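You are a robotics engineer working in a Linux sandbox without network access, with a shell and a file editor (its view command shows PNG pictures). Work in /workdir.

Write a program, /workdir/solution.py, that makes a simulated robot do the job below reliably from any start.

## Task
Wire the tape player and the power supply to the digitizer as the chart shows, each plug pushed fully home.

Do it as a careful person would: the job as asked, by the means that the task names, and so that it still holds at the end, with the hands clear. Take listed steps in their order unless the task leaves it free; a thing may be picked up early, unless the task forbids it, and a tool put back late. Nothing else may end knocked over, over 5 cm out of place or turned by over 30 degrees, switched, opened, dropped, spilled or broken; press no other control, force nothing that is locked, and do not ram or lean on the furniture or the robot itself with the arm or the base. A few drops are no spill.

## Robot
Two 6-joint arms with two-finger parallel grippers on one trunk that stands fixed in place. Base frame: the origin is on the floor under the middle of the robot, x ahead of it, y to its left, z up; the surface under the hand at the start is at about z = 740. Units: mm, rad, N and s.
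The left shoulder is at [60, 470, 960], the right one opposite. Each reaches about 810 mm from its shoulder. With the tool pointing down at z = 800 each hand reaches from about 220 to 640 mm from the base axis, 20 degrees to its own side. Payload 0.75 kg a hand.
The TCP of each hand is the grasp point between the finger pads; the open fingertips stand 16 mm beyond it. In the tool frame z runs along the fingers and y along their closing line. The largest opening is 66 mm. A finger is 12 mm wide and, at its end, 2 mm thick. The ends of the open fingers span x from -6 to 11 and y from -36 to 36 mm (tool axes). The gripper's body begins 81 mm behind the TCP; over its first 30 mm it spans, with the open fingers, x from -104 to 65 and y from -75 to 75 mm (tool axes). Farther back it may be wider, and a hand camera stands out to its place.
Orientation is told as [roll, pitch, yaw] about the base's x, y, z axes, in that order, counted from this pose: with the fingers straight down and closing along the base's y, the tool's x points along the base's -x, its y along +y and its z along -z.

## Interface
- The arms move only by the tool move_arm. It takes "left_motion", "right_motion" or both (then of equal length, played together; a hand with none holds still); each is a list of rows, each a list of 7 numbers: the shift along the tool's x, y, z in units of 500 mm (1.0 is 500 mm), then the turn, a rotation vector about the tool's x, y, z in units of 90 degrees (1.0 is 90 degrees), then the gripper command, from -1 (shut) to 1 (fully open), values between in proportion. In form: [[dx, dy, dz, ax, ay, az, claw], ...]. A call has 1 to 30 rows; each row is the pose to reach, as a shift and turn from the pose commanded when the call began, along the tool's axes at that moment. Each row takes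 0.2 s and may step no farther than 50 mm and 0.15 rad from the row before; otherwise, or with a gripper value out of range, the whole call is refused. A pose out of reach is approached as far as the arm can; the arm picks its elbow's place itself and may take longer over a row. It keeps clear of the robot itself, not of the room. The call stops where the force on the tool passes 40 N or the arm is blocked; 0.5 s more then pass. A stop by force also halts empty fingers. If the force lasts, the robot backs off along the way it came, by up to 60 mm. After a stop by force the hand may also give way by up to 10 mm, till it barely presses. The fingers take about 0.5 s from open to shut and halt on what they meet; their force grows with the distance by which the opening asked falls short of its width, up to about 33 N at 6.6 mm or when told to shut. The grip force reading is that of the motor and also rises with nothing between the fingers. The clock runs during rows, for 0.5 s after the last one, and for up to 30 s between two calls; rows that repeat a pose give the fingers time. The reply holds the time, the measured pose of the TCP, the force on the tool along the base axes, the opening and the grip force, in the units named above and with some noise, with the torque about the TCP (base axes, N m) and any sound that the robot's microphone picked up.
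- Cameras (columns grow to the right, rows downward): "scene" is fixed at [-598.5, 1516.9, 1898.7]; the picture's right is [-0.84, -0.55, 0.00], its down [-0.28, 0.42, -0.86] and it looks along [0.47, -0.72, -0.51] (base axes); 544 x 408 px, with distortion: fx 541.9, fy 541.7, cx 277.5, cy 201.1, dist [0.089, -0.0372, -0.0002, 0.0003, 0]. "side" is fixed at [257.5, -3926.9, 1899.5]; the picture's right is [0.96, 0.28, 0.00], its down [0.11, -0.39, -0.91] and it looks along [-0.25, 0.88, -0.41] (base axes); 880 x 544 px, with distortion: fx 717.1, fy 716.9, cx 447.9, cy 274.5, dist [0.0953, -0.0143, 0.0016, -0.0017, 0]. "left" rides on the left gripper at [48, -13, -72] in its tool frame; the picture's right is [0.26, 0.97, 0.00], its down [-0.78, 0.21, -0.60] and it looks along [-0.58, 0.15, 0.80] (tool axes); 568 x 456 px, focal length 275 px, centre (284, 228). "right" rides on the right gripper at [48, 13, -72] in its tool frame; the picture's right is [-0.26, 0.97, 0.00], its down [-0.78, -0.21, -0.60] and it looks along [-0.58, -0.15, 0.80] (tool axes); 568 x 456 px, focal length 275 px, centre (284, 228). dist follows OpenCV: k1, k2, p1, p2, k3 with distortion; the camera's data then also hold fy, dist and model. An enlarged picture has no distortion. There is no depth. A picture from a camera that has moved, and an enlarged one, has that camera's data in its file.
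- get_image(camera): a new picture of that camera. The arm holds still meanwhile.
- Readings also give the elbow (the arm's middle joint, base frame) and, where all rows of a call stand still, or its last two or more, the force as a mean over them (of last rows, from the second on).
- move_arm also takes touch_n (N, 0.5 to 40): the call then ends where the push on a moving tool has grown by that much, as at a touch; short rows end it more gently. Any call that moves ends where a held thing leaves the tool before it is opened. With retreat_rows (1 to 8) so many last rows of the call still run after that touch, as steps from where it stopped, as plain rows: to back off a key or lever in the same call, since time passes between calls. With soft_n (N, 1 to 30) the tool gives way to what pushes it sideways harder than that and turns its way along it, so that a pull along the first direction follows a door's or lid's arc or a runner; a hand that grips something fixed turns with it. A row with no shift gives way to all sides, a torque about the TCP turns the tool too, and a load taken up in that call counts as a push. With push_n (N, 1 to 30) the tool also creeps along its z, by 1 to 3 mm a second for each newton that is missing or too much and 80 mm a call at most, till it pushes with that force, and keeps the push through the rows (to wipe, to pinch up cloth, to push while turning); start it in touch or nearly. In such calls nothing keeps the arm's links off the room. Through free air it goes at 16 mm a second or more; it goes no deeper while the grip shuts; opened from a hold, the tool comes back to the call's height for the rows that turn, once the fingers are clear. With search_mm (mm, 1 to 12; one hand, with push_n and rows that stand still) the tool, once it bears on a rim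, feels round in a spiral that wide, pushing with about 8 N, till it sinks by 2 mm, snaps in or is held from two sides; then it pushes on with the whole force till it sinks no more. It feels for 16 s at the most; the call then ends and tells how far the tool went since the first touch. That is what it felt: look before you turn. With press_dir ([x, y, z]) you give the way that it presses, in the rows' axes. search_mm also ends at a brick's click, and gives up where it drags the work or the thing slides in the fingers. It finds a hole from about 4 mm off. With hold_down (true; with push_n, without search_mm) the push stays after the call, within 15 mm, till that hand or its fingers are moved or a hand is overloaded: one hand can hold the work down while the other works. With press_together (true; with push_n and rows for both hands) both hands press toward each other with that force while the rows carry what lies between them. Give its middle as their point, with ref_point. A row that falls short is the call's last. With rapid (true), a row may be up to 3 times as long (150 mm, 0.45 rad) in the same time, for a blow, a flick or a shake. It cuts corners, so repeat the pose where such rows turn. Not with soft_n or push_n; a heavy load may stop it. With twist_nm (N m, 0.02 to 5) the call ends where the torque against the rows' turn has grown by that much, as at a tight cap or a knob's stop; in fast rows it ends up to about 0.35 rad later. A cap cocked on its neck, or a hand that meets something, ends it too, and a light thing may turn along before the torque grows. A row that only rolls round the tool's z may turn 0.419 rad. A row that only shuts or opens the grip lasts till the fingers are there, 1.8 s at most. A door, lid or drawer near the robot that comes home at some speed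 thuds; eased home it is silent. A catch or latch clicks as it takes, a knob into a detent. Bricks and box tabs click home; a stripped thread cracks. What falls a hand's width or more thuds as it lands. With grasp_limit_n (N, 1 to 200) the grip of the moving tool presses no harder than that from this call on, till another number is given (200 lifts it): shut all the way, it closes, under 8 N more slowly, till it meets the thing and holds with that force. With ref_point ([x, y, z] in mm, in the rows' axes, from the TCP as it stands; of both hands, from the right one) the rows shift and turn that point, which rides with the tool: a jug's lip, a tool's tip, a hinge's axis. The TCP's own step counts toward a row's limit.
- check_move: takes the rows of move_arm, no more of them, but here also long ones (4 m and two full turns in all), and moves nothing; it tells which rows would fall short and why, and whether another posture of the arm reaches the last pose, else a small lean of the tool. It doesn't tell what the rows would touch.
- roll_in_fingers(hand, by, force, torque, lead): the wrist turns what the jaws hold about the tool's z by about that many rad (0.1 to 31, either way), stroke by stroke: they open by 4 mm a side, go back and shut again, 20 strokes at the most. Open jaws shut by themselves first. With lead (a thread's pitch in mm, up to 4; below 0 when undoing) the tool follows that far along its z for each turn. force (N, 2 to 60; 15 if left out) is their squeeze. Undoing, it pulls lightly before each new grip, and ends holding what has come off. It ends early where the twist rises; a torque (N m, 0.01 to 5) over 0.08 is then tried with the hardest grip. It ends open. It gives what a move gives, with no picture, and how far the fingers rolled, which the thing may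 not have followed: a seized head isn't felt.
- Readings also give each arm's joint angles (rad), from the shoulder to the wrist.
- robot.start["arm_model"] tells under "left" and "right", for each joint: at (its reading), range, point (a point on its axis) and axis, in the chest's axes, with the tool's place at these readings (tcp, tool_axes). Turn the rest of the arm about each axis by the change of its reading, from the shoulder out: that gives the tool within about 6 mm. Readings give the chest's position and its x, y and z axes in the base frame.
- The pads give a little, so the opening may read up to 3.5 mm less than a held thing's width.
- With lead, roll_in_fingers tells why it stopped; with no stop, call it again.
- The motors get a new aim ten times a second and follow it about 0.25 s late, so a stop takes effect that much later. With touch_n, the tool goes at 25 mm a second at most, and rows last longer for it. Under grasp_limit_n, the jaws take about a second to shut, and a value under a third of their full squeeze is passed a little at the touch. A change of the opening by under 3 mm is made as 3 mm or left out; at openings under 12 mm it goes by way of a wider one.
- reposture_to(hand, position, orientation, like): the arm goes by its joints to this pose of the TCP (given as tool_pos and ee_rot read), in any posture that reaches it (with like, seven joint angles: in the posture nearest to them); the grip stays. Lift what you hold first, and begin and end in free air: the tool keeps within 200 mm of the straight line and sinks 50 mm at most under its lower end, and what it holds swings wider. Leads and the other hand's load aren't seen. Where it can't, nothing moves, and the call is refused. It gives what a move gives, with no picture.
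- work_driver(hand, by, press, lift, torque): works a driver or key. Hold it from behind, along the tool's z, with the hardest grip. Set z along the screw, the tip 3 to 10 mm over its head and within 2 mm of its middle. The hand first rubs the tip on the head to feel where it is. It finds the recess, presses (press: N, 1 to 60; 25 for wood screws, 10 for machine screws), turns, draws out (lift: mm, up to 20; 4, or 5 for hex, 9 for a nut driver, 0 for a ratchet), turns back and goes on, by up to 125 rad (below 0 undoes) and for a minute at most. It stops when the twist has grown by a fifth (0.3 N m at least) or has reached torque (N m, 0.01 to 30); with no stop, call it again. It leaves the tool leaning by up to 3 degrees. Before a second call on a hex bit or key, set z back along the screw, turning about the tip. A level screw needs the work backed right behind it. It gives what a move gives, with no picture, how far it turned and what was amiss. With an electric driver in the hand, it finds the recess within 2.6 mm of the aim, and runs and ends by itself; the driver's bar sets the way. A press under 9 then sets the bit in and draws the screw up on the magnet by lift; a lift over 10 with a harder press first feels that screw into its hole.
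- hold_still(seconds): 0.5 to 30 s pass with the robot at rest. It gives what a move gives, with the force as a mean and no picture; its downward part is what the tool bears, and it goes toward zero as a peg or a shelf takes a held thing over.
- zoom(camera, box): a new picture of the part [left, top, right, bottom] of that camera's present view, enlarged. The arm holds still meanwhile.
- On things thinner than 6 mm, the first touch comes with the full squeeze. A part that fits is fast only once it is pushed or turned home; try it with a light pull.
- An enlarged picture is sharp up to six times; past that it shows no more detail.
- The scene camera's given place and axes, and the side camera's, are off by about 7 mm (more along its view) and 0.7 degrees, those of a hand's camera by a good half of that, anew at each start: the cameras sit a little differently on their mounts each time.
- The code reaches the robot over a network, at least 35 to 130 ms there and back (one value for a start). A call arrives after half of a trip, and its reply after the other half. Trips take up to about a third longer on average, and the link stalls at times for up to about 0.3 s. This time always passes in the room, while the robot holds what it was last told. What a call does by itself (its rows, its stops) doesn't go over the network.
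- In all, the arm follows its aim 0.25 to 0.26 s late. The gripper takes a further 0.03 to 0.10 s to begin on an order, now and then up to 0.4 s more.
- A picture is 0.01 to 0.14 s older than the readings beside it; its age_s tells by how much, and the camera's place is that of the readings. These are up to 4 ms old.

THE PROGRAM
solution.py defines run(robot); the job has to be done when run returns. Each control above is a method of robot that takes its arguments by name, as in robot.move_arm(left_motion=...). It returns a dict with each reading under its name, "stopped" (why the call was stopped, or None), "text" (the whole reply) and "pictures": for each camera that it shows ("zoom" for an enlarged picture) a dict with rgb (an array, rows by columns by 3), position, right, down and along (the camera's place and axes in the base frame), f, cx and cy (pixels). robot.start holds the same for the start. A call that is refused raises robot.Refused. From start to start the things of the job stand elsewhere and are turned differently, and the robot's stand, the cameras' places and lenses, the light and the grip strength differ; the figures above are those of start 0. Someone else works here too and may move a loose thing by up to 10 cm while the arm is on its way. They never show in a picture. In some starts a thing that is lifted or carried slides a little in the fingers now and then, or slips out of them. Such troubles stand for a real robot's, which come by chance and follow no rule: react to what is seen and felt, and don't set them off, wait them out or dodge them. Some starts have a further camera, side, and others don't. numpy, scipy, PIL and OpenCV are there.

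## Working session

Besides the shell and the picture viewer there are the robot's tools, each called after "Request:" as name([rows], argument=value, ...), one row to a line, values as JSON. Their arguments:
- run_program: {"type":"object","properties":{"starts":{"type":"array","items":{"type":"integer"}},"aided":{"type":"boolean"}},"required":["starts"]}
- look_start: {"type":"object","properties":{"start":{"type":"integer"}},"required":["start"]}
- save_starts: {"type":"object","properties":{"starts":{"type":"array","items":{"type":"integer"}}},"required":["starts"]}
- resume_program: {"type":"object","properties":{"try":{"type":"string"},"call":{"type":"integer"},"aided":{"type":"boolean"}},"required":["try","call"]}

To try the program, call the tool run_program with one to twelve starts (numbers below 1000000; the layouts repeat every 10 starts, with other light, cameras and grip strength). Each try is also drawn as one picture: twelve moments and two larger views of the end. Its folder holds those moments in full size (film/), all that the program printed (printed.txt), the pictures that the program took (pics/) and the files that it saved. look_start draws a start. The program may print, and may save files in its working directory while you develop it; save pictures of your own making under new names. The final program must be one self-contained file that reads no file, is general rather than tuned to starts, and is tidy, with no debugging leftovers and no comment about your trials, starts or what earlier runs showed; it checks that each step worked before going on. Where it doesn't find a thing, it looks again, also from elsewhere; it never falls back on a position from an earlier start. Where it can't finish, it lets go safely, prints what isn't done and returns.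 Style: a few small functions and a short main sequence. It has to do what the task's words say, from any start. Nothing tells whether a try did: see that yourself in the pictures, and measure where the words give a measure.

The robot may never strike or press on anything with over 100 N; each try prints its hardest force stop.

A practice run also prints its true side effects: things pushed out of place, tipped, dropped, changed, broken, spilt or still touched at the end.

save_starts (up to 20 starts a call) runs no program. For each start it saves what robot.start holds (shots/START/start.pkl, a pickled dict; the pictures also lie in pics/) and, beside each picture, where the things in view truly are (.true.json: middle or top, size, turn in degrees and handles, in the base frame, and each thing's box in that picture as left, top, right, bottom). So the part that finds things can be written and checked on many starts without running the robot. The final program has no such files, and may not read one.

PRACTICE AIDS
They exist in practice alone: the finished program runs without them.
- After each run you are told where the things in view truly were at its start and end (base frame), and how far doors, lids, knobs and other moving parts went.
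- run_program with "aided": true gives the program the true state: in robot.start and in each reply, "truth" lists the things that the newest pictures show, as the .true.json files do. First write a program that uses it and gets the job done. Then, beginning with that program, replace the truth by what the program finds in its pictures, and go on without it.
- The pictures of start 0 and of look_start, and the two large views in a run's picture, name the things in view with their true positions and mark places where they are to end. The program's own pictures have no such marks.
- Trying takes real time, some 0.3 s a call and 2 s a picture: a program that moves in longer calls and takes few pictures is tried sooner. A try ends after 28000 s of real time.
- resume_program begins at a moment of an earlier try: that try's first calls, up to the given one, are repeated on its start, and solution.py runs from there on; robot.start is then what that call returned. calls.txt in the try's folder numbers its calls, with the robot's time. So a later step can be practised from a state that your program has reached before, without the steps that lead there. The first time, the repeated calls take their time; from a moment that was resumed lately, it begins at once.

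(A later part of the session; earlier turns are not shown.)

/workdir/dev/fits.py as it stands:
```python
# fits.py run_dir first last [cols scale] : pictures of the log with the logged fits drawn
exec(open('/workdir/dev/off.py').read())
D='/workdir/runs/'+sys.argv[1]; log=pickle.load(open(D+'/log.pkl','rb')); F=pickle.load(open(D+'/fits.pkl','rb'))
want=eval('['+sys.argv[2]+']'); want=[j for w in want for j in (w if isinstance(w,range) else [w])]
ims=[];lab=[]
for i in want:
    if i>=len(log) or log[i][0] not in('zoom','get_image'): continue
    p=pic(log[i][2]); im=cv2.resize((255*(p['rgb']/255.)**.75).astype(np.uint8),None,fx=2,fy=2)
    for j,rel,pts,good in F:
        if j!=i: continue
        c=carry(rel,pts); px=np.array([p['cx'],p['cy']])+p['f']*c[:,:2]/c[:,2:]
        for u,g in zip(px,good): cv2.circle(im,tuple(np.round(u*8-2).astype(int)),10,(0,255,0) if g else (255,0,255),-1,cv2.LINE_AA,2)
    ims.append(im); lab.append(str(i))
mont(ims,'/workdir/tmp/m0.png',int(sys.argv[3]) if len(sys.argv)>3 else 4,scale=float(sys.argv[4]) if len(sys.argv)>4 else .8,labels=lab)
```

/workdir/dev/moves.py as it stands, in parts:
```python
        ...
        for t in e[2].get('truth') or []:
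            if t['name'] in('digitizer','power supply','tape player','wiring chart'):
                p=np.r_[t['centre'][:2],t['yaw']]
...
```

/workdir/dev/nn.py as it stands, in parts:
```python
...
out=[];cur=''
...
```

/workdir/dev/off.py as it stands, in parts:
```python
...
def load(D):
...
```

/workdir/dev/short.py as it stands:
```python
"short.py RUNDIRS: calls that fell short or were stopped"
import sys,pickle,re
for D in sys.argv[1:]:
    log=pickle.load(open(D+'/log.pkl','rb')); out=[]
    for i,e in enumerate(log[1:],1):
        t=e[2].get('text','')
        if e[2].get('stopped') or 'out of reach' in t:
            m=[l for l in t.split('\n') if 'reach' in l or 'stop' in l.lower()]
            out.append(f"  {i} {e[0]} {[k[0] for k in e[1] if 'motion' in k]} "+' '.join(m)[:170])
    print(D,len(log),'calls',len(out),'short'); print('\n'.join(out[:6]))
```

```bash
cd /workdir; python3 dev/nn.py runs/033_start9 | cut -c1-400; python3 dev/nn.py runs/033_start8 | cut -c1-600; python3 dev/short.py runs/033*
```

```text
[58] calibration 46 2 6 742 find(137,0.86,0.55,d=-52,38)
[83] JOB white [ 385 -215 748] right 24 digitizer find roll0 -14.4 -2.9 -3.0 3.2 6.9 8.2 |[116] swap| gap[dig w]6.6 |[122] AGAIN white digitizer right| gap[dig w]6.6 7.8 STEADYl(1,-2,5;F17) p17:12.0 11.5 SNAP p20:19.4(-3,1) 13.5<6>
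[151] JOB white [353 270 748] left 24 tape player find roll10 -12.2 -3.0 3.1 4.6 7.6 p17:10.3 10.1 SNAP p20:14.4 14.0
[185] JOB red [ 293 -238 748] right 24 digitizer find roll0 -14.4 -3.4 3.7 6.4 8.8 STEADYl(-0,-1,5;F18) SNAP p17:13.7 13.6
[230] JOB black [ 390 -309 748] right 24 power supply |[234] pick 24.0 10.0 0.0| find roll-20 -14.9 -2.8 2.0 4.0 4.9 SNAP p17d2:9.6 9.6
[267] JOB black [428 6 748] right 16 digitizer h0.4 |[282] laying down [ 375. -147.8 748.7] 2.02| |[287] TROUBLE the black plug is not held well|
[290] JOB black [ 397 -145 748] right 24 digitizer find(125,0.8,0.6,d=-25,-26) find roll-10 -14.2 -2.7 2.9 5.1 STEADYl(1,-1,5;F16) p17:8.8 6.7<2> p20:11.6 7.0<4> p20d2:11.0 9.8
[333] JOB red [336 322 748] left 24 tape player |[337] TROUBLE the red plug does not lie as it did|
[347] JOB red [330 248 748] left 24 tape player find(198,0.93,0.25,d=-1,-4) roll10 -14.1 -3.7 3.6 5.3 7.8 p17:9.8 9.6 SNAP p20:13.5 14.0
[381] JOB yellow [386 -29 748] left 24 digitizer find roll-20 -3.4(10,-5) -0.0(3,-1) 2.6 0.8(2,-0) -0.2(3,-2) 0.2(1,1) |[431] laying down [297.2 -88.7 748.7] -25.5| |[432] !! move_arm stopped in row 13 (left hand): the arm was blocked; the comm| |[432] TROUBLE stopped in row 13 (left hand): the arm was blocked; the commanded pos|
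[445] JOB yellow [419 307 748] left 24 tape player find roll0 -10.6 -2.7 3.2 4.5 7.9 p17:9.7 9.9 SNAP p20:14.1 14.1
[489] JOB yellow [ 385 -114 748] right 24 digitizer |[491] TROUBLE the yellow plug does not lie as it did|
[496] PULL yellow [ 385 -115 748] right [378 -66 748] 24 [-101 95 0 ] |[502] pinch 2.3| |[512] drag held back 0.9| |[513] pulled 2.3|
[555] JOB yellow [321 -33 748] right 24 digitizer |[557] TROUBLE the yellow plug does not lie as it did|
[565] PULL yellow [321 -33 748] right [277 0 748] 24 [78 68 0 ] |[577] pinch 2.0| |[586] pulled 2.0|
[592] JOB yellow [372 16 752] right 24 digitizer find(118,0.81,0.64,d=-2,4) roll0 -13.2 -3.3 3.1 7.0 8.2 |[619] swap| gap[dig y]5.0 |[625] AGAIN yellow digitizer left| gap[dig y]5.3 |[636] descended 2.53 [ 0.4 -0.5 1.7]| 8.3 STEADYr(2,-1,3;F20) SNAP p17:15.3 14.1 gap[tap r]0.7 gap[tap w]3.8 |[654] AGAIN white tape player left| gap[tap w]3.7 11.1(1,-5) p17:14.7(2,-5) 14.3(1,-5) gap[tap y]0.4 gap[di
cpu 82 s, 217 pictures
[58] calibration 46 2 8 738 find(145,0.91,0.63,d=20,32)
[91] JOB yellow [ 328 -322 745] right 24 digitizer |[95] pick 32.01 0.0 0.0| find roll0 -13.9 -2.8(1,2) -2.5 3.0 8.0 SNAP p17d2:18.3 13.9<4>
[137] JOB black [ 263 -320 745] right 16 power supply find roll-10 -15.0<4> -2.3 3.1 5.2 SNAP p17d2:10.2 10.2
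[173] JOB black [381 -84 745] right 16 digitizer find roll0 -14.1 -3.3 2.6 4.6 SNAP p17d2:11.2 10.7
[204] JOB white [ 305 -154 745] right 24 None |[207] pick 24.0 10.0 0.0| |[217] laying down [ 433.3 -108.4 745.3] -223.09|
[236] JOB red [ 210 -216 745] right 16 digitizer |[239] pick 24.0 -20.0 0.0| |[247] descended 2.47 [-0.5 -1.7 1.5]| find roll0 -13.2 -2.0 1.0 3.0 7.8 SNAP p17d2:14.0 13.6
[278] JOB white [ 426 -115 745] right 24 None |[290] laying down [ 336.1 -167.5 745.3] 110.1|
[341] PULL white [ 329 -163 748] right [ 340 -173 745] 24 [-63 -33 0 ] |[348] descended 1.82 [-0.6 0.8 1.2]| |[349] pinch 10.8| |[356] pulled 10.8|
[365] JOB white [ 263 -200 745] right 24 None |[376] laying down [ 316.7 -147.8 745.3] 105.68|
[394] JOB white [ 310 -148 745] right 24 digitizer find roll0 -12.8 -4.1 2.3 7.0 7.7 p17d2:8.6 7.6 -1.6 -1.4 2.6 3.3 3.2 3.1 3.3 p20d2:11.8 5.6<6> -4.4 -4.7 1.3 1.3 1.1 0.9 0.9 -5.1 0.6 0.7 1.0 1.3 2.0 -7.1 -3.2 -0.3 0.0 -0.0 -0.1 0.0 -6.1 -3.1(1,0) -0.6(2,-0) -0.1(1,-0) -0.0 0.0 -0.1 -6.0 -2.8 -0.2 0.8 1.0 1.3 6.5 p20d3:20.2 8.4<11> -2.0(-1,-1) -2.1 -4.3 0.9 0.9 1.7 7.7 p20d4:14.3 9.2<5> 6.2 -4.9(1,0) -5.2(2,0) -4.6 1.6 7.3 p20d6:13.3 7.9<5> 7.7 -2.2(-1,-1) -2.1(-1,-1) -3.2 0.8 1.7 7.3 |[568] gap: box unclear 46 0.64| find gap[dig w]6.3 |[572] AGAIN white digitizer right| gap[dig w]6.2 6.6 7.
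[621] JOB red [590 185 748] left 24 None |[625] pick 24.0 -20.0 0.0| |[631] descended 2.12 [ 0.7 -1.1 1.4]| |[633] laying down [511.1 9.9 745.3] -25.11| |[647] TROUBLE no arm can look there|
[647] JOB red [522 -51 745] left 33 None |[649] pick 39.4 20.0 0.0| |[655] descended 5.6 [ 0.7 -1.8 3.8]| |[657] laying down [ 316.7 -167.5 745.3] -94.73|
[670] JOB red [ 318 -145 747] right 16 tape player |[672] pick 24.0 0.0 -0.21| find roll49 -11.5 -4.0 1.2 0.9 0.8 0.6 0.3 -4.6(-0,-2) -3.3 1.7 7.3 p17:9.2 9.1 |[715] TROUBLE row 7 steps farther than a row can; nothing moved| gap[tap r]5.1 |[717] AGAIN red tape player right| gap[tap r]5.2 9.1 p17:9.7 9.4 |[730] TROUBLE row 7 steps farther than a row can; nothing moved| gap[tap r]5.2 |[732] AGAIN red tape player right| gap[tap r]5.0 8.8 p17:9.4 9.6 |[745] TROUBLE row 7 steps farther than a row can; nothing moved| gap[tap r]5.2 |[747] AGAIN red tape player right| gap[tap r]5.2 |[756] descended 2.
cpu 100 s, 344 pictures
runs/033_start8 987 calls 0 short

runs/033_start9 685 calls 1 short
  432 move_arm ['l'] stops so far: 1 stopped in row 13 (left hand): the arm was blocked; the commanded pose is now the measured one
```

View /workdir/runs/033_start9/film.png

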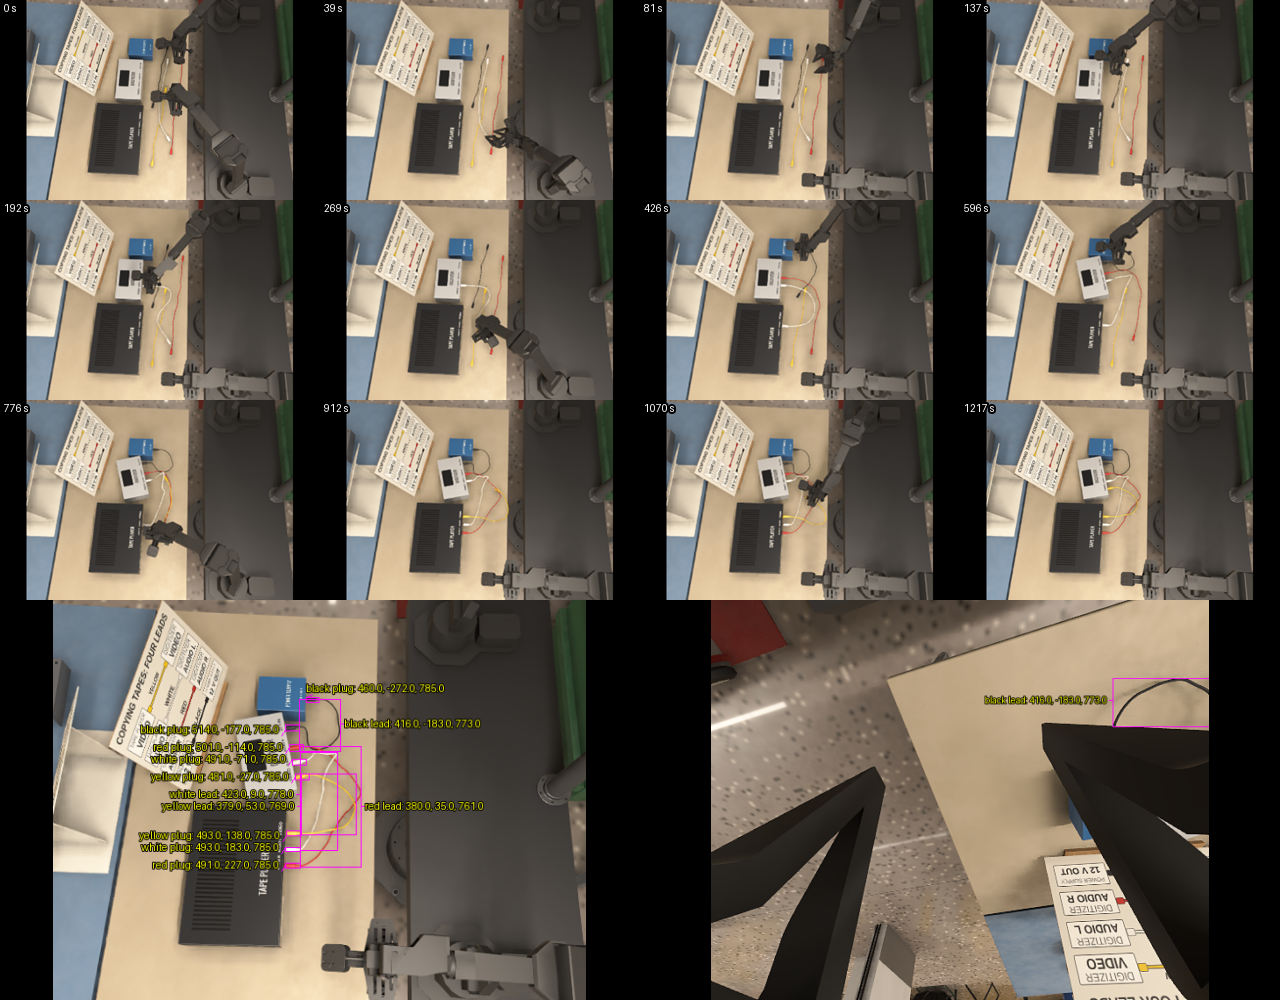

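```bash
cd /workdir && cat > dev/boxes.py <<'E'
"boxes.py RUNDIRS : true moves of the boxes by call (aided runs)"
import sys,pickle,numpy as np
for D in sys.argv[1:]:
    log=pickle.load(open(D+'/log.pkl','rb')); last={}; first={}; out=[]
    for i,e in enumerate(log):
        for t in e[2].get('truth') or []:
            n=t['name']
            if n in('digitizer','tape player','power supply','wiring chart'):
                s=np.r_[t['centre'][:2],t['yaw']]; first.setdefault(n,s)
                if n in last and np.abs(s-last[n][0]).max()>2.5: out.append(f"{n[:3]}[{last[n][1]}-{i}]{(s-last[n][0]).astype(int).tolist()}".replace(' ',''))
                if n not in last or np.abs(s-last[n][0]).max()>2.5: last[n]=[s,i]
                last[n][1]=i
    print(D[5:],' '.join(out),'| net',{n[:3]:(last[n][0]-first[n]).astype(int).tolist() for n in last if np.abs(last[n][0]-first[n]).max()})
E
python3 dev/boxes.py runs/033*; python3 dev/nn.py runs/033_start9 650 | cut -c1-600;  python3 dev/nn.py runs/033_start8 565 620| cut -c1-700; python3 dev/nn.py runs/033_start8 750 | cut -c1-500;  python3 dev/fits.py 033_start9 "range(267,283),range(385,431,3),649,650,651,652,653,655" 5 0.36
```

```text
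033_start8 dig[436-437][6,-9,-2] dig[512-513][6,-10,-1] dig[531-532][2,-4,0] dig[548-549][3,-3,0] dig[596-597][2,-4,-1] dig[610-611][4,-8,-2] | net {'dig': [23, -38, -6]}
033_start9 dig[138-139][7,-3,0] dig[282-283][-26,-11,13] dig[324-325][3,2,2] tap[423-424][-1,-3,1] | net {'dig': [-16, -12, 15], 'tap': [-1, -3, 1]}
 gap[tap r]0.7 gap[tap w]3.8 |[654] AGAIN white tape player left| gap[tap w]3.7 11.1(1,-5) p17:14.7(2,-5) 14.3(1,-5) gap[tap y]0.4 gap[dig w]1.6 gap[dig r]1.2 gap[dig b]1.4 gap[pow b]-0.8
cpu 82 s, 217 pictures
 |[568] gap: box unclear 46 0.64| find gap[dig w]6.3 |[572] AGAIN white digitizer right| gap[dig w]6.2 6.6 7.2 p17d2:12.6 9.3<3> -2.6 -2.4 1.2 2.1 6.6 7.8 p17d4:11.8 8.7<3> -0.9 -0.7 -3.4 2.3 6.9 7.7 SNAP p20d2:22.8 13.9<10>
cpu 100 s, 344 pictures
 |[756] descended 2.74 [0.4 0.8 1.9]| 8.4 p17:9.8 9.1 |[764] TROUBLE row 7 steps farther than a row can; nothing moved| gap[tap r]4.9 |[766] AGAIN red tape player right| gap[tap r]4.8 9.0 p17:9.9 9.4 |[779] TROUBLE row 7 steps farther than a row can; nothing moved| gap[tap r]5.1 |[781] AGAIN red tape player right| gap[tap r]5.1 8.5 p17:9.4 9.4 |[795] TROUBLE row 7 steps farther than a row can; nothing moved| gap[tap r]5.1 |[797] AGAIN red tape player right| gap[tap r]5.1 |[805] descended 4.21 [-
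cpu 100 s, 344 pictures
```

View /workdir/tmp/m0.png

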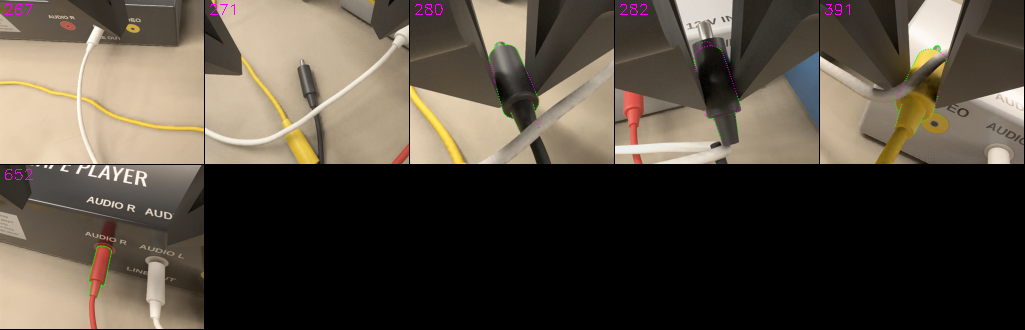

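```bash
cd /workdir; wc -l src/*.py; cat dev/build.sh; cat src/a_base.py
```

```text
  302 src/a_base.py
  143 src/b_vision.py
  195 src/c_boxes.py
  196 src/d_plugs.py
  204 src/f_cell.py
   90 src/g_survey.py
  199 src/h_plan.py
  357 src/i_act.py
  105 src/z_main.py
 1791 total
#!/bin/bash
# build.sh [experiment file]  -> solution.py with development hooks
cd /workdir; cat src/*.py $1 dev/hook.py > solution.py; python3 -m py_compile solution.py && wc -l solution.py; date
"""Wire the tape player and the power supply to the digitizer as the chart shows.

The arms first calibrate their joints and cameras on the boxes. Each plug is then found,
gripped, measured in the fingers, lined up with its jack by eye, pushed home and checked.
Lengths are in mm, angles in rad, and poses are 4 x 4 matrices in the base frame.
"""
import collections
import contextlib
import itertools

import cv2
import numpy as np
from scipy.spatial.distance import cdist
from scipy.spatial.transform import Rotation

DEG = np.pi / 180
UP = np.array([0., 0., 1.])


class Trouble(Exception):
    """A step did not work and has to be done over."""


class OutOfReach(Trouble):
    """No arm gets there."""


class Lost(Trouble):
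    """A box is not where it was."""

    def __init__(self, box):
        super().__init__(f"the {box.name} is not where it was")
        self.box = box


# ---------------------------------------------------------------- poses

def pose(position=(0, 0, 0), turn=(0, 0, 0)):
    """The pose with this position and rotation vector."""
    T = np.eye(4)
    T[:3, :3], T[:3, 3] = cv2.Rodrigues(np.array(turn, float))[0], position
    return T


def pose_of_axes(position, axes):
    return pose(position, Rotation.from_matrix(np.transpose(axes)).as_rotvec())


def inv(T):
    return np.linalg.inv(T)


def carry(T, points):
    return points @ T[:3, :3].T + T[:3, 3]


def twist(T):
    """Position and rotation vector of a pose, as six numbers."""
    return np.r_[T[:3, 3], Rotation.from_matrix(T[:3, :3]).as_rotvec()]


def moved(T, step):
    """The pose after a shift and turn along its own axes."""
    return T @ pose(step[:3], step[3:])


def adjoint(T):
    """Maps small steps along the axes of T to the frame that T is given in."""
    R = T[:3, :3]
    return np.block([[R, np.cross(T[:3, 3], R.T).T], [0 * R, R]])


def level(position, yaw):
    """An upright frame whose x axis has this heading."""
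    return pose(position, UP * yaw)


def heading(v):
    return np.arctan2(v[1], v[0])


def wrap(angle):
    return (angle + np.pi) % (2 * np.pi) - np.pi


def unit(v):
    return v / np.maximum(np.linalg.norm(v, axis=-1, keepdims=True), 1e-9)


def hand(position, yaw, pitch=0., roll=0.):
    """A tool pose: fingers down, leaning by pitch toward the heading yaw."""
    return level(position, yaw) @ pose(turn=(roll, 0, 0)) @ pose(turn=(0, np.pi - pitch, 0))


def raised(T, dz):
    return pose(UP * dz) @ T


def spread(mm, degrees):
    """Standard deviations for the six numbers of a twist."""
    return np.r_[np.ones(3) * mm, np.ones(3) * degrees * DEG]


# ---------------------------------------------------------------- arms

JOINTS = [0, 1, 3, 4, 5, 6]
OPENING, HAND_LENGTH, ARM_LENGTH = 66., 199.7, 604.
PICTURE, FOCAL_LENGTH = np.array([568, 456]), 275.
ARM_PLAY = np.r_[np.array([1, 1, 1, 1.5, 1.5, 2.5]) * DEG, spread((2.5, 2.5, 6), .4)]
STILL = np.array([.5, .5, .7, 1.2, 1.2, 2.5]) / 1000
STIFFNESS = np.array([150, 265, 310, 53, 190, 50]) * 1000


class Arm:
    """One arm with its calibration: the tilt of its stand, joint offsets and the camera's mount."""

    def __init__(self, robot, side):
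        start, model = robot.start, robot.start["arm_model"][side]
        chest = np.array(start["chest position"])
        self.robot, self.side, self.reply = robot, side, start
        self.home = np.array(model["at"])[JOINTS]
        self.limits = np.array(model["range"])[JOINTS]
        self.points = np.array(model["point"])[JOINTS] + chest
        self.axes = unit(np.array(model["axis"])[JOINTS])
        self.home_tool = pose_of_axes(model["tcp"] + chest, model["tool_axes"])
        self.shoulder = self.points[1]
        self.stand, self.offset, self.sag = np.eye(4), np.zeros(6), np.zeros(6)
        self.aim = self.joint_readings()
        self.given_mount = inv(self.tool_reading()) @ camera_reading(start["pictures"][side])
        self.mount = self.given_mount
        self.opening, self.heard, self.astray = OPENING, "", False

    def chain(self, q):
        """Tool pose, a point on each joint's axis, and the Jacobian in the tool's axes."""
        T, points, axes = self.stand, [], []
        for point, axis, angle in zip(self.points, self.axes, q - self.home):
            points.append(carry(T, point))
            axes.append(T[:3, :3] @ axis)
            joint = pose(turn=axis * angle)
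            joint[:3, 3] = point - joint[:3, :3] @ point
            T = T @ joint
        T = T @ self.home_tool
        points, axes, R = np.array(points), np.array(axes), T[:3, :3]
        return T, points, np.hstack([np.cross(axes, T[:3, 3] - points) @ R, axes @ R]).T

    def tool_at(self, q):
        return self.chain(q)[0]

    def solve(self, target, q=None):
        """Joint angles for a tool pose, with the elbow up; None if it is out of reach."""
        if q is None:
            azimuth = heading(target[:3, 3] - HAND_LENGTH * target[:3, 2] - self.shoulder)
            here = heading(self.home_tool[:3, 3] - self.shoulder)
            roll = wrap(heading(np.cross(target[:3, 1], UP)) - azimuth)
            q = np.array([self.home[0] + self.axes[0, 2] * wrap(azimuth - here), .4, 1.5, 0, 1.1,
                          roll * np.sign(self.axes[5, 2])])
        if np.linalg.norm(target[:3, 3] - HAND_LENGTH * target[:3, 2] - carry(self.stand, self.shoulder)) > ARM_LENGTH:
            return None
        scale = np.array([1, 1, 1, 200, 200, 200])
        for _ in range(40):
            T, _, J = self.chain(q)
            error, J = twist(inv(T) @ target) * scale, J * scale[:, None]
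            if np.abs(error).max() < .01:
                return q
            step = np.linalg.solve(J.T @ J + 4 * np.eye(6), J.T @ error)
            q = q + step * min(1, .4 / np.abs(step).max())
        return None

    def read(self, name):
        return np.array(self.reply[f"{self.side}_{name}"])

    def tool_reading(self):
        turn = Rotation.from_euler("xyz", self.read("ee_rot")).as_rotvec()
        return self.stand @ pose(self.read("tool_pos"), turn) @ pose(turn=(0, np.pi, 0))

    def joint_readings(self):
        """The joint readings, freed of their rounding by the finer reading of the tool."""
        rounded = self.read("joint angles")[JOINTS]
        T, _, J = self.chain(rounded)
        J = J / spread(.1, .05)[:, None]
        error = twist(inv(T) @ self.tool_reading()) / spread(.1, .05)
        return rounded + np.linalg.solve(J.T @ J + np.eye(6) / .0005 ** 2, J.T @ error)

    def joints(self):
        return self.joint_readings() + self.offset

    def tool(self):
        return self.tool_at(self.joints())

    def call(self, control, aim, **arguments):
        """Use a control that sends the joints to this aim, and keep its reply and what was heard."""
        try:
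            self.reply = control(**arguments)
        except self.robot.Refused as refusal:
            raise Trouble(refusal) from None
        self.heard += self.reply.get("heard", "")
        self.aim, self.astray = aim, self.astray or "out of reach" in self.reply["text"]
        if self.reply["stopped"]:
            self.aim = self.joint_readings()
            raise Trouble(self.reply["stopped"])

    def send(self, path):
        """Command these joint angles, a row each."""
        units = np.r_[[500] * 3, [np.pi / 2] * 3]
        for i in range(0, len(path), 30):
            start, aims = inv(self.tool_at(self.aim)), np.array(path[i:i + 30]) - self.offset
            rows = [[*twist(start @ self.tool_at(q)) / units, 2 * self.opening / OPENING - 1] for q in aims]
            self.call(self.robot.move_arm, aims[-1], **{f"{self.side}_motion": np.array(rows).tolist()})

    def follow(self, postures, stride=40.):
        """Command a smooth way through these joint angles, at most stride mm a row."""
        corners = np.array([self.aim + self.offset, *postures])
        fine = np.vstack([corners[:1]] + [np.linspace(a, b, 9)[1:] for a, b in zip(corners, corners[1:])])
        tools = [self.tool_at(q) for q in fine]
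        steps = [twist(inv(a) @ b).reshape(2, 3) for a, b in zip(tools, tools[1:])]
        length = np.r_[0, np.cumsum((np.linalg.norm(steps, axis=2) / (stride, .13)).max(axis=1) + 1e-6)]
        times = np.linspace(0, 1, int(1.5 * length[-1]) + 2)[1:]
        way = np.r_[3 * times ** 2 - 2 * times ** 3, 1, 1] * length[-1]
        self.send(np.transpose([np.interp(way, length, angles) for angles in fine.T]))

    def friction(self, q):
        """Middle and half width of the band by which the command can lead the joints at rest."""
        joints = self.chain(q)[1]
        reach = np.linalg.norm((joints[4] - joints[1])[:2])
        return (self.sag + np.array([0, 8 - .069 * reach, -6, 0, 0, 0]) / 1000,
                np.array([2.3, 7 + .028 * reach, 4.5, 2, 2.7, 2.2]) / 1000)

    def move(self, postures, stride):
        """Go through these joint angles, leading by what friction takes."""
        before, path = self.joints(), []
        for a, b in zip([before, *postures], postures):
            way = np.where(np.abs(b - a) > STILL, np.sign(b - a), 0)
            middle, band = self.friction(b)
            path += [a + middle + way * band, b + middle + way * band]
        self.follow(path, stride)
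        self.sag = np.clip(self.sag + .4 * np.abs(way) * np.clip(b - self.joints(), -.008, .008), -.015, .015)

    def posture(self, target, near):
        q = self.solve(target, near)
        if q is None:
            raise OutOfReach(f"the {self.side} arm can't reach")
        return q

    def glide(self, target, stride=15.):
        """Move the tool to a pose along a straight line."""
        start, postures = self.tool(), [self.joints()]
        step = twist(inv(start) @ target)
        for part in np.linspace(0, 1, int(np.linalg.norm(step[:3]) / 25) + 2)[1:]:
            postures.append(self.posture(moved(start, step * part), postures[-1]))
        self.move(postures[1:], stride)

    def lead(self, shift, force, point):
        """The command for a small shift of the tool against friction, and against a force at a point of it."""
        q = self.joints()
        T, _, J = self.chain(q)
        shift, force, (middle, band) = shift @ T[:3, :3], force @ T[:3, :3], self.friction(q)
        rates = np.linalg.solve(J, np.r_[unit(shift), 0, 0, 0])
        return (q + middle + np.clip(rates / .0005, -1, 1) * band + np.linalg.norm(shift) * rates
                + np.r_[force, np.cross(point, force)] @ J / STIFFNESS)

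    def settle(self, target, point, tolerance, tries=6):
        """Bring the tool to a pose, till this point of it is within the tolerance; gives what is left."""
        def miss():
            return np.linalg.norm((carry(self.tool(), point) - carry(target, point)) / tolerance)
        for _ in range(tries):
            if miss() < 1 or self.astray:
                break
            self.glide(target, stride=10)
        return miss()

    def grip(self, opening):
        """Set the fingers with the arm at rest; gives the width that they stop at."""
        self.opening = opening
        self.send([self.aim + self.offset] * 5)
        return float(self.read("grip_width"))

    def reposture(self, q):
        """Let the robot find its own way to these joint angles."""
        T = inv(self.stand) @ self.tool_at(q - self.offset)
        turn = Rotation.from_matrix((T @ pose(turn=(0, np.pi, 0)))[:3, :3]).as_euler("xyz")
        self.call(self.robot.reposture_to, q - self.offset, hand=self.side, position=T[:3, 3].tolist(),
                  orientation=turn.tolist(), like=np.insert(q - self.offset, 2, 0).tolist())
        self.astray = False

    def look(self, box=None):
        """A picture from the hand's camera, enlarged if a box is given."""
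        if box is None:
            picture = self.robot.get_image(camera=self.side)["pictures"][self.side]
        else:
            picture = self.robot.zoom(camera=self.side, box=[int(v) for v in box])["pictures"]["zoom"]
        return View(self, picture)

    def look_at(self, point, zoom):
        """A picture enlarged so many times round a point."""
        x, y, z = carry(inv(self.tool() @ self.mount), point)
        half = PICTURE / zoom / 2
        middle = np.clip(PICTURE / 2 + FOCAL_LENGTH * np.array([x, y]) / max(z, 1), half, PICTURE - half)
        return self.look((*(middle - half), *(middle + half)))


def camera_reading(picture):
    return pose_of_axes(picture["position"], [picture[k] for k in ("right", "down", "along")])
```

```bash
cd /workdir; cat src/f_cell.py src/g_survey.py
```

```text
# ---------------------------------------------------------------- the work place

# Points of the gripper in the tool frame: its rail, the two housings and the wrist; then a finger.
GRIPPER = np.vstack([block((-18, 20), (-75, 75), (-93, -70), 20), block((-104, -55), (-24, 24), (-133, -102), 20),
                     block((38, 65), (-26, 26), (-90, -66), 20), block((-33, 33), (-33, 33), (-200, -93), 40)])
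FINGER_RIBS = np.array([[(-2, 2, 16), (8.3, 2, 16), (3, 2, 16)], [(-18, 9, -30), (15, 9, -30), (0, 25, -30)],
                        [(-23, 16, -45), (21, 16, -45), (0, 32, -45)], [(-23, 26, -70), (21, 26, -70), (0, 32, -70)]])
FINGER_POINTS = np.vstack([np.linspace(a, b, n).reshape(-1, 3) for a, b, n in zip(FINGER_RIBS, FINGER_RIBS[1:], (12, 4, 4))])
LOWER_VIEW = unit(np.array([0., -.4, 1.]))
LOWER_HALVES = [(0, 0, 310, 248), (258, 0, 568, 248)]
TUCKED = (-.35, 1.9, 0, 1.3)
TRAVEL_HEIGHT, LINK_RADIUS = 140., 45.


def limbs(arm, q, opening):
    """Points on an arm's fingers, on its gripper and along the middle of its links."""
    T, joints, _ = arm.chain(q)
    fingers = np.vstack([(FINGER_POINTS + (0, opening / 2, 0)) * (1, side, 1) for side in (-1, 1)])
    links = np.vstack([np.linspace(joints[1], joints[2], 6)[2:], np.linspace(joints[2], joints[4], 7)[1:]])
    return carry(T, fingers), carry(T, GRIPPER), links


def apart(these, those):
    """The least gap between the limbs of two arms."""
    radii = (0, 0, LINK_RADIUS)
    return min(cdist(a, b).min() - r - s for a, r in zip(these, radii) for b, s in zip(those, radii))


def rest_posture(arm):
    return arm.solve(hand((270, 470 * np.sign(arm.shoulder[1]), 1080), 0))


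class Cell:
    """The robot and what it knows of the things before it."""

    def __init__(self, robot):
        self.robot, self.table = robot, TABLE
        self.arms = [Arm(robot, "left"), Arm(robot, "right")]
        self.boxes = self.player, self.digitizer, self.supply = make_boxes()
        self.plugs, self.cables, self.tried_grips, self.tried_pulls, self.doubts = [], {}, [], [], []
        self.rng = np.random.default_rng(0)
        self.places = block((200, 900), (-660, 660), (TABLE, TABLE), 20)
        self.interest, self.clutter = np.zeros(len(self.places)), np.zeros(len(self.places))

    def loose(self, colour):
        return [plug for plug in self.plugs if plug.colour == colour]

    def open_boxes(self, colour):
        return [box for box in self.boxes if colour in box.jacks and colour not in box.filled]

    def open_jacks(self):
        return [(box, colour) for box in self.boxes for colour in box.jacks if colour not in box.filled]

    def filled_jacks(self):
        return [(box, colour) for box in self.boxes for colour in box.jacks if colour in box.filled]

    def gaps(self, points):
        """How far these points are from the boxes, the chart behind them and the robot's plank."""
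        gaps = [np.hypot(*np.maximum(points[:, [0, 2]] - (PLANK_FRONT, PLANK_TOP), 0).T)]
        gaps += [box.distance(points) for box in self.boxes if box.frame is not None]
        if self.digitizer.frame is not None:
            x, y, z = carry(inv(self.digitizer.frame), points).T
            gaps.append(np.max([165 + .25 * z - x, z - 300, y - 220], axis=0))
        return np.min(gaps, axis=0)

    def room(self, arm, q, opening=OPENING):
        """The least gap between the arm and anything that it must not touch."""
        fingers, body, links = limbs(arm, q, opening)
        return min(self.gaps(np.vstack([fingers, body])).min(), self.gaps(links).min() - LINK_RADIUS,
                   body[:, 2].min() - self.table - 4, links[:, 2].min() - self.table - LINK_RADIUS)

    def strain(self, arm, q, opening=OPENING, gap=2.):
        """How awkward a posture is: 0 when it is easy, infinite when it is out of the question."""
        if q is None:
            return np.inf
        inside = min(np.minimum(a - arm.limits[:, 0], arm.limits[:, 1] - a).min() for a in (q, q - arm.offset))
        margins = np.array([q[2] - .5, q[4] - .35, inside - .02, self.room(arm, q, opening) - gap])
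        return np.inf if margins.min() < 0 else 2 * (np.maximum(1 - margins / (.6, .5, .15, 12), 0) ** 2).sum()

    def above(self, arm, q, height):
        """The posture with the tool raised to this height over the table, drawn in if need be."""
        T = arm.tool_at(q)
        rise, inward = max(0, self.table + height - T[2, 3]), unit((arm.shoulder - T[:3, 3]) * (1, 1, 0))
        for share in (0, .2, .4, .8):
            up = arm.solve(pose(rise * (UP + share * inward)) @ T, q)
            if up is not None and up[2] > min(q[2], .7) - .05:
                return up
        return q

    def travel(self, arm, q):
        """Go to these joint angles over the things on the table, drawing the arm in if need be."""
        a, b = (self.above(arm, end, TRAVEL_HEIGHT) for end in (arm.joints(), q))
        rooms = [self.room(arm, between) for between in np.linspace(a, b, 10)]
        way = [a, b, q]
        if min(rooms) < min(15, rooms[0] - 2, rooms[-1] - 2):
            way[1:1] = [np.r_[end[0], TUCKED, end[5]] if arm.opening else self.above(arm, end, 210) for end in (a, b)]
        arm.follow(way, stride=40 if arm.opening else 30)
        if arm.astray or np.abs(arm.joints() - q).max() > .06:
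            note("RESYNC", (arm.joints() - q) * 1000)
            arm.reposture(q)
        if np.abs(arm.joints() - q).max() > .12:
            raise Trouble(f"the {arm.side} arm did not get through")

    def park(self, arm):
        rest, arm.opening = rest_posture(arm), OPENING
        if np.abs(arm.joints() - rest).max() > .1:
            self.travel(arm, rest)
            arm.reposture(rest)

    def other(self, arm):
        return self.arms[arm is self.arms[0]]

    def use(self, arm):
        self.park(self.other(arm))
        return arm

    def face(self, point, distance, yaw, pitch, arms=None):
        """Bring a hand's camera to look at a point, as nearly in this way as is easy; gives the arm."""
        options = []
        for arm, turn, lean in itertools.product(arms or self.arms, (0, -25, 25, -55, 55, -90, 90), (0, 15, 30)):
            T = aimed(arm, point, distance, yaw + turn * DEG, pitch + lean * DEG)
            q = arm.solve(raised(T, max(0, self.table + 115 - T[2, 3])))
            cost = self.strain(arm, q, gap=15) + abs(turn) / 30 + lean / 15
            if cost < np.inf:
                options.append((cost + np.linalg.norm(arm.tool()[:3, 3] - point) / 600, arm, q))
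        if not options:
            raise OutOfReach("no arm can look there")
        _, arm, q = min(options, key=lambda option: option[0])
        arm.opening = OPENING
        self.travel(self.use(arm), q)
        return arm


def aimed(arm, point, distance, yaw, pitch, roll=0.):
    """The tool pose from which the camera has a point in the part of its view below the fingers."""
    T = hand((0, 0, 0), yaw, pitch, roll)
    return pose(point - carry(T @ arm.mount, distance * LOWER_VIEW)) @ T


# ---------------------------------------------------------------- finding the boxes

def spot_boxes(cell):
    """First, rough frames of the tape player and the digitizer."""
    wanted = [cell.player, cell.digitizer]
    for side, pitch, yaw in itertools.product((1, -1), (28, 12), (-20, -50, 10, 40)):
        arm = cell.use(cell.arms[side < 0])
        cell.travel(arm, arm.solve(hand((290, 70 * side, 1030), yaw * DEG, pitch * DEG)))
        for part in LOWER_HALVES + [(142, 60, 426, 288)]:
            for box, fit in spot_by_jacks(arm.look(part), wanted, cell.table).items():
                box.frame = upright(fit.pose(), cell.table)
        if all(box.frame is not None for box in wanted):
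            return
    raise Trouble("the tape player and the digitizer were not both found")


def calibration_poses(cell, arm, count):
    """Poses that look at the jacks in such different postures that they tell most about the arm."""
    rng, options = cell.rng, []
    for box in [cell.player, cell.digitizer] * 150:
        middle = box.jack("white")[:3, 3]
        yaw = heading(box.frame[:3, 0]) + rng.uniform(-70, 70) * DEG
        T = aimed(arm, middle, rng.uniform(200, 330), yaw, rng.uniform(0, 55) * DEG, rng.uniform(-35, 35) * DEG)
        faces = -unit(carry(inv(box.jack("white")), (T @ arm.mount)[:3, 3]))[0] > .55
        q = arm.solve(T) if faces and T[2, 3] > cell.table + 140 else None
        if cell.strain(arm, q, gap=35) < 2.5:
            to_jack = inv(box.jack("white")) @ T
            J = np.hstack([adjoint(to_jack) @ arm.chain(q)[2], adjoint(to_jack @ arm.mount), np.eye(6)[:, [0, 1, 5]]])
            options.append((q, J / spread(.6, .2)[:, None]))
    info, chosen = np.diag(np.r_[ARM_PLAY, 20, 20, .1] ** -2), []
    while options and len(chosen) < count:
        q, J = options.pop(np.argmax([np.linalg.slogdet(info + J.T @ J)[1] for _, J in options]))
        info += J.T @ J
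        chosen.append(q)
    return sorted(chosen, key=lambda q: q[5])


def calibrate_arms(cell):
    """Learn each arm's joint offsets and camera mount from its views of the two larger boxes."""
    wanted, views = [cell.player, cell.digitizer], []
    for arm in cell.arms:
        cell.use(arm)
        for q in calibration_poses(cell, arm, 8):
            cell.travel(arm, q)
            views += [arm.look(), arm.look((142, 0, 426, 228))]
    sightings = [item for view in views for item in spot_by_jacks(view, wanted, cell.table).items()]
    cell.table, misses = calibrate(cell.arms, sightings, cell.table)
    fits = [(box, Fit(view, box.outline, box.frame, spread(3, 1), 4)) for view in views for box in wanted]
    sightings = [(box, fit) for box, fit in fits if fit.count > 50 and fit.quality > .6]
    cell.table, misses = calibrate(cell.arms, sightings, cell.table)
    note("calibration", len(sightings), np.median(misses), misses.max(), cell.table)


def locate(cell, box):
    """Find a box at or near its last frame, from one side after another."""
    last = box.frame
    for aside, turn in ((0, 0), (-90, 20), (90, -20), (-180, -15), (180, 15)):
        box.frame = last @ pose((0, aside, 0))
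        point, yaw = carry(box.frame, np.array([0, 0, JACK_HEIGHT])), heading(last[:3, 0]) + turn * DEG
        if box.find_in(cell.face(point, 280, yaw, 25 * DEG).look_at(point, 1.3)):
            return
    box.frame = last
    raise Trouble(f"the {box.name} was not found")


# ---------------------------------------------------------------- finding the plugs

def nearness(points, others, width):
    """From 1 down to 0 as points and others lie farther apart on the table."""
    offsets = np.reshape(points, (-1, 1, 3)) - np.reshape(others, (1, -1, 3))
    return np.exp(-(offsets[..., :2] ** 2).sum(axis=2) / width ** 2)


def wonder_about(cell, places, width):
    """Mark the table round these places as worth a look."""
    outside = cell.gaps(cell.places + 40 * UP) > 10
    cell.interest = np.maximum(cell.interest, nearness(cell.places, places, width).max(axis=1) * outside)


def wonder_about_all(cell):
    ends = [carry(box.frame, np.array([-130, y, 0])) for box, y in ((cell.player, 200), (cell.supply, 0))]
    wonder_about(cell, np.linspace(*ends, 20), 160)


def forget(cell, plugs):
    for plug in plugs:
        cell.plugs.remove(plug)
        wonder_about(cell, plug.middle(), 90)


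def observe(cell, view):
    """Bring what is known of the loose plugs and the cables up to date with a view."""
    plan = Plan(view, cell.table, cell.boxes)
    cell.interest[plan.sees(cell.places, 22)] *= .1
    seen = plan.sees(cell.places, 8)
    cell.clutter[seen] = plan.at(plan.clutter > .7, cell.places[:, None] + patch(*[range(-9, 10, 3)] * 2))[seen]
    for colour in plan.colours:
        known, wanted = cell.loose(colour), len(cell.open_boxes(colour))
        found = plan.plugs(colour, known)[:wanted]
        if found: note("saw", colour, [(p.middle()[:2].round(), round(heading(p.frame[:3, 0]) / DEG), "crowded" * int(p.crowded) + "covered" * int(p.covered)) for p in found])
        cell.plugs = [plug for plug in cell.plugs if plug not in known
                      or all(np.linalg.norm(plug.middle() - new.middle()) > 30 for new in found)]
        forget(cell, [plug for plug in cell.loose(colour) if plan.sees(plug.middle()[None], 28)[0]])
        forget(cell, cell.loose(colour)[::-1][wanted - len(found):])
        cell.plugs += found
        unseen = [frame for frame in cell.cables.get(colour, []) if not plan.sees(frame[None, :3, 3], 12)[0]]
        cell.cables[colour] = unseen + plan.cables(colour, found)


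def look_over(cell, point):
    yaw = heading(cell.digitizer.frame[:3, 0]) + cell.rng.uniform(-20, 20) * DEG
    with contextlib.suppress(OutOfReach):
        arm = cell.face(point, 270, yaw, -8 * DEG)
        for part in LOWER_HALVES:
            observe(cell, arm.look(part))


def survey(cell):
    """Look at the table where it is most worth it, till every loose plug is known or all has been seen."""
    while len(cell.plugs) < len(cell.open_jacks()):
        worth = nearness(cell.places[::3], cell.places, 80) @ cell.interest ** 2
        if worth.max() < 2:
            return
        point = cell.places[::3][worth.argmax()]
        cell.interest *= 1 - .3 * nearness(cell.places, point, 120)[:, 0]
        look_over(cell, point)


def look_closely(cell, arm, frame):
    """Look at the place of a grip just before taking it."""
    point = carry(frame, MIDDLE)
    observe(cell, cell.face(point, 205, heading(frame[:3, 0]), 8 * DEG, [arm]).look_at(point, 2))


def gap_at(cell, box, colour, arms=None):
    """How far the plug in a jack stands out from home, as seen from above; None if there is none."""
    for turn in (0, 30, -30):
        point = box.jack(colour)[:3, 3]
        view = cell.face(point, 200, heading(box.frame[:3, 0]) + turn * DEG, 12 * DEG, arms).look_at(point, 2)
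        clear = view.clear
        jack = box.fit_jack(view.hide(box.plug_bodies()), colour, box.jack(colour), spread((3, 3, 1), (.3, .3, 1.5)))
        if jack.quality < .7:
            note("gap: box unclear", jack.count, jack.quality, fit=jack)
            locate(cell, box)
            continue
        box.place_by_jack(colour, jack.pose())
        guesses = [jack.pose(), jack.pose() @ pose((-5, 0, 0), (0, -4 * DEG, 0))]
        fits = [Plug(colour, None, pin_shows=False).fit_in(view, guess, spread((2, .4, .4), (1, 2, 2)), clear) for guess in guesses]
        fit = max(fits, key=lambda fit: fit.quality)
        note("gap", box.name, colour, jack.count, jack.quality, fit.count, fit.quality, twist(inv(jack.pose()) @ fit.pose()) / spread(1, 1), fit=fit)
        if fit.quality > .5:
            return -(inv(jack.pose()) @ fit.pose())[0, 3]
    return None
```

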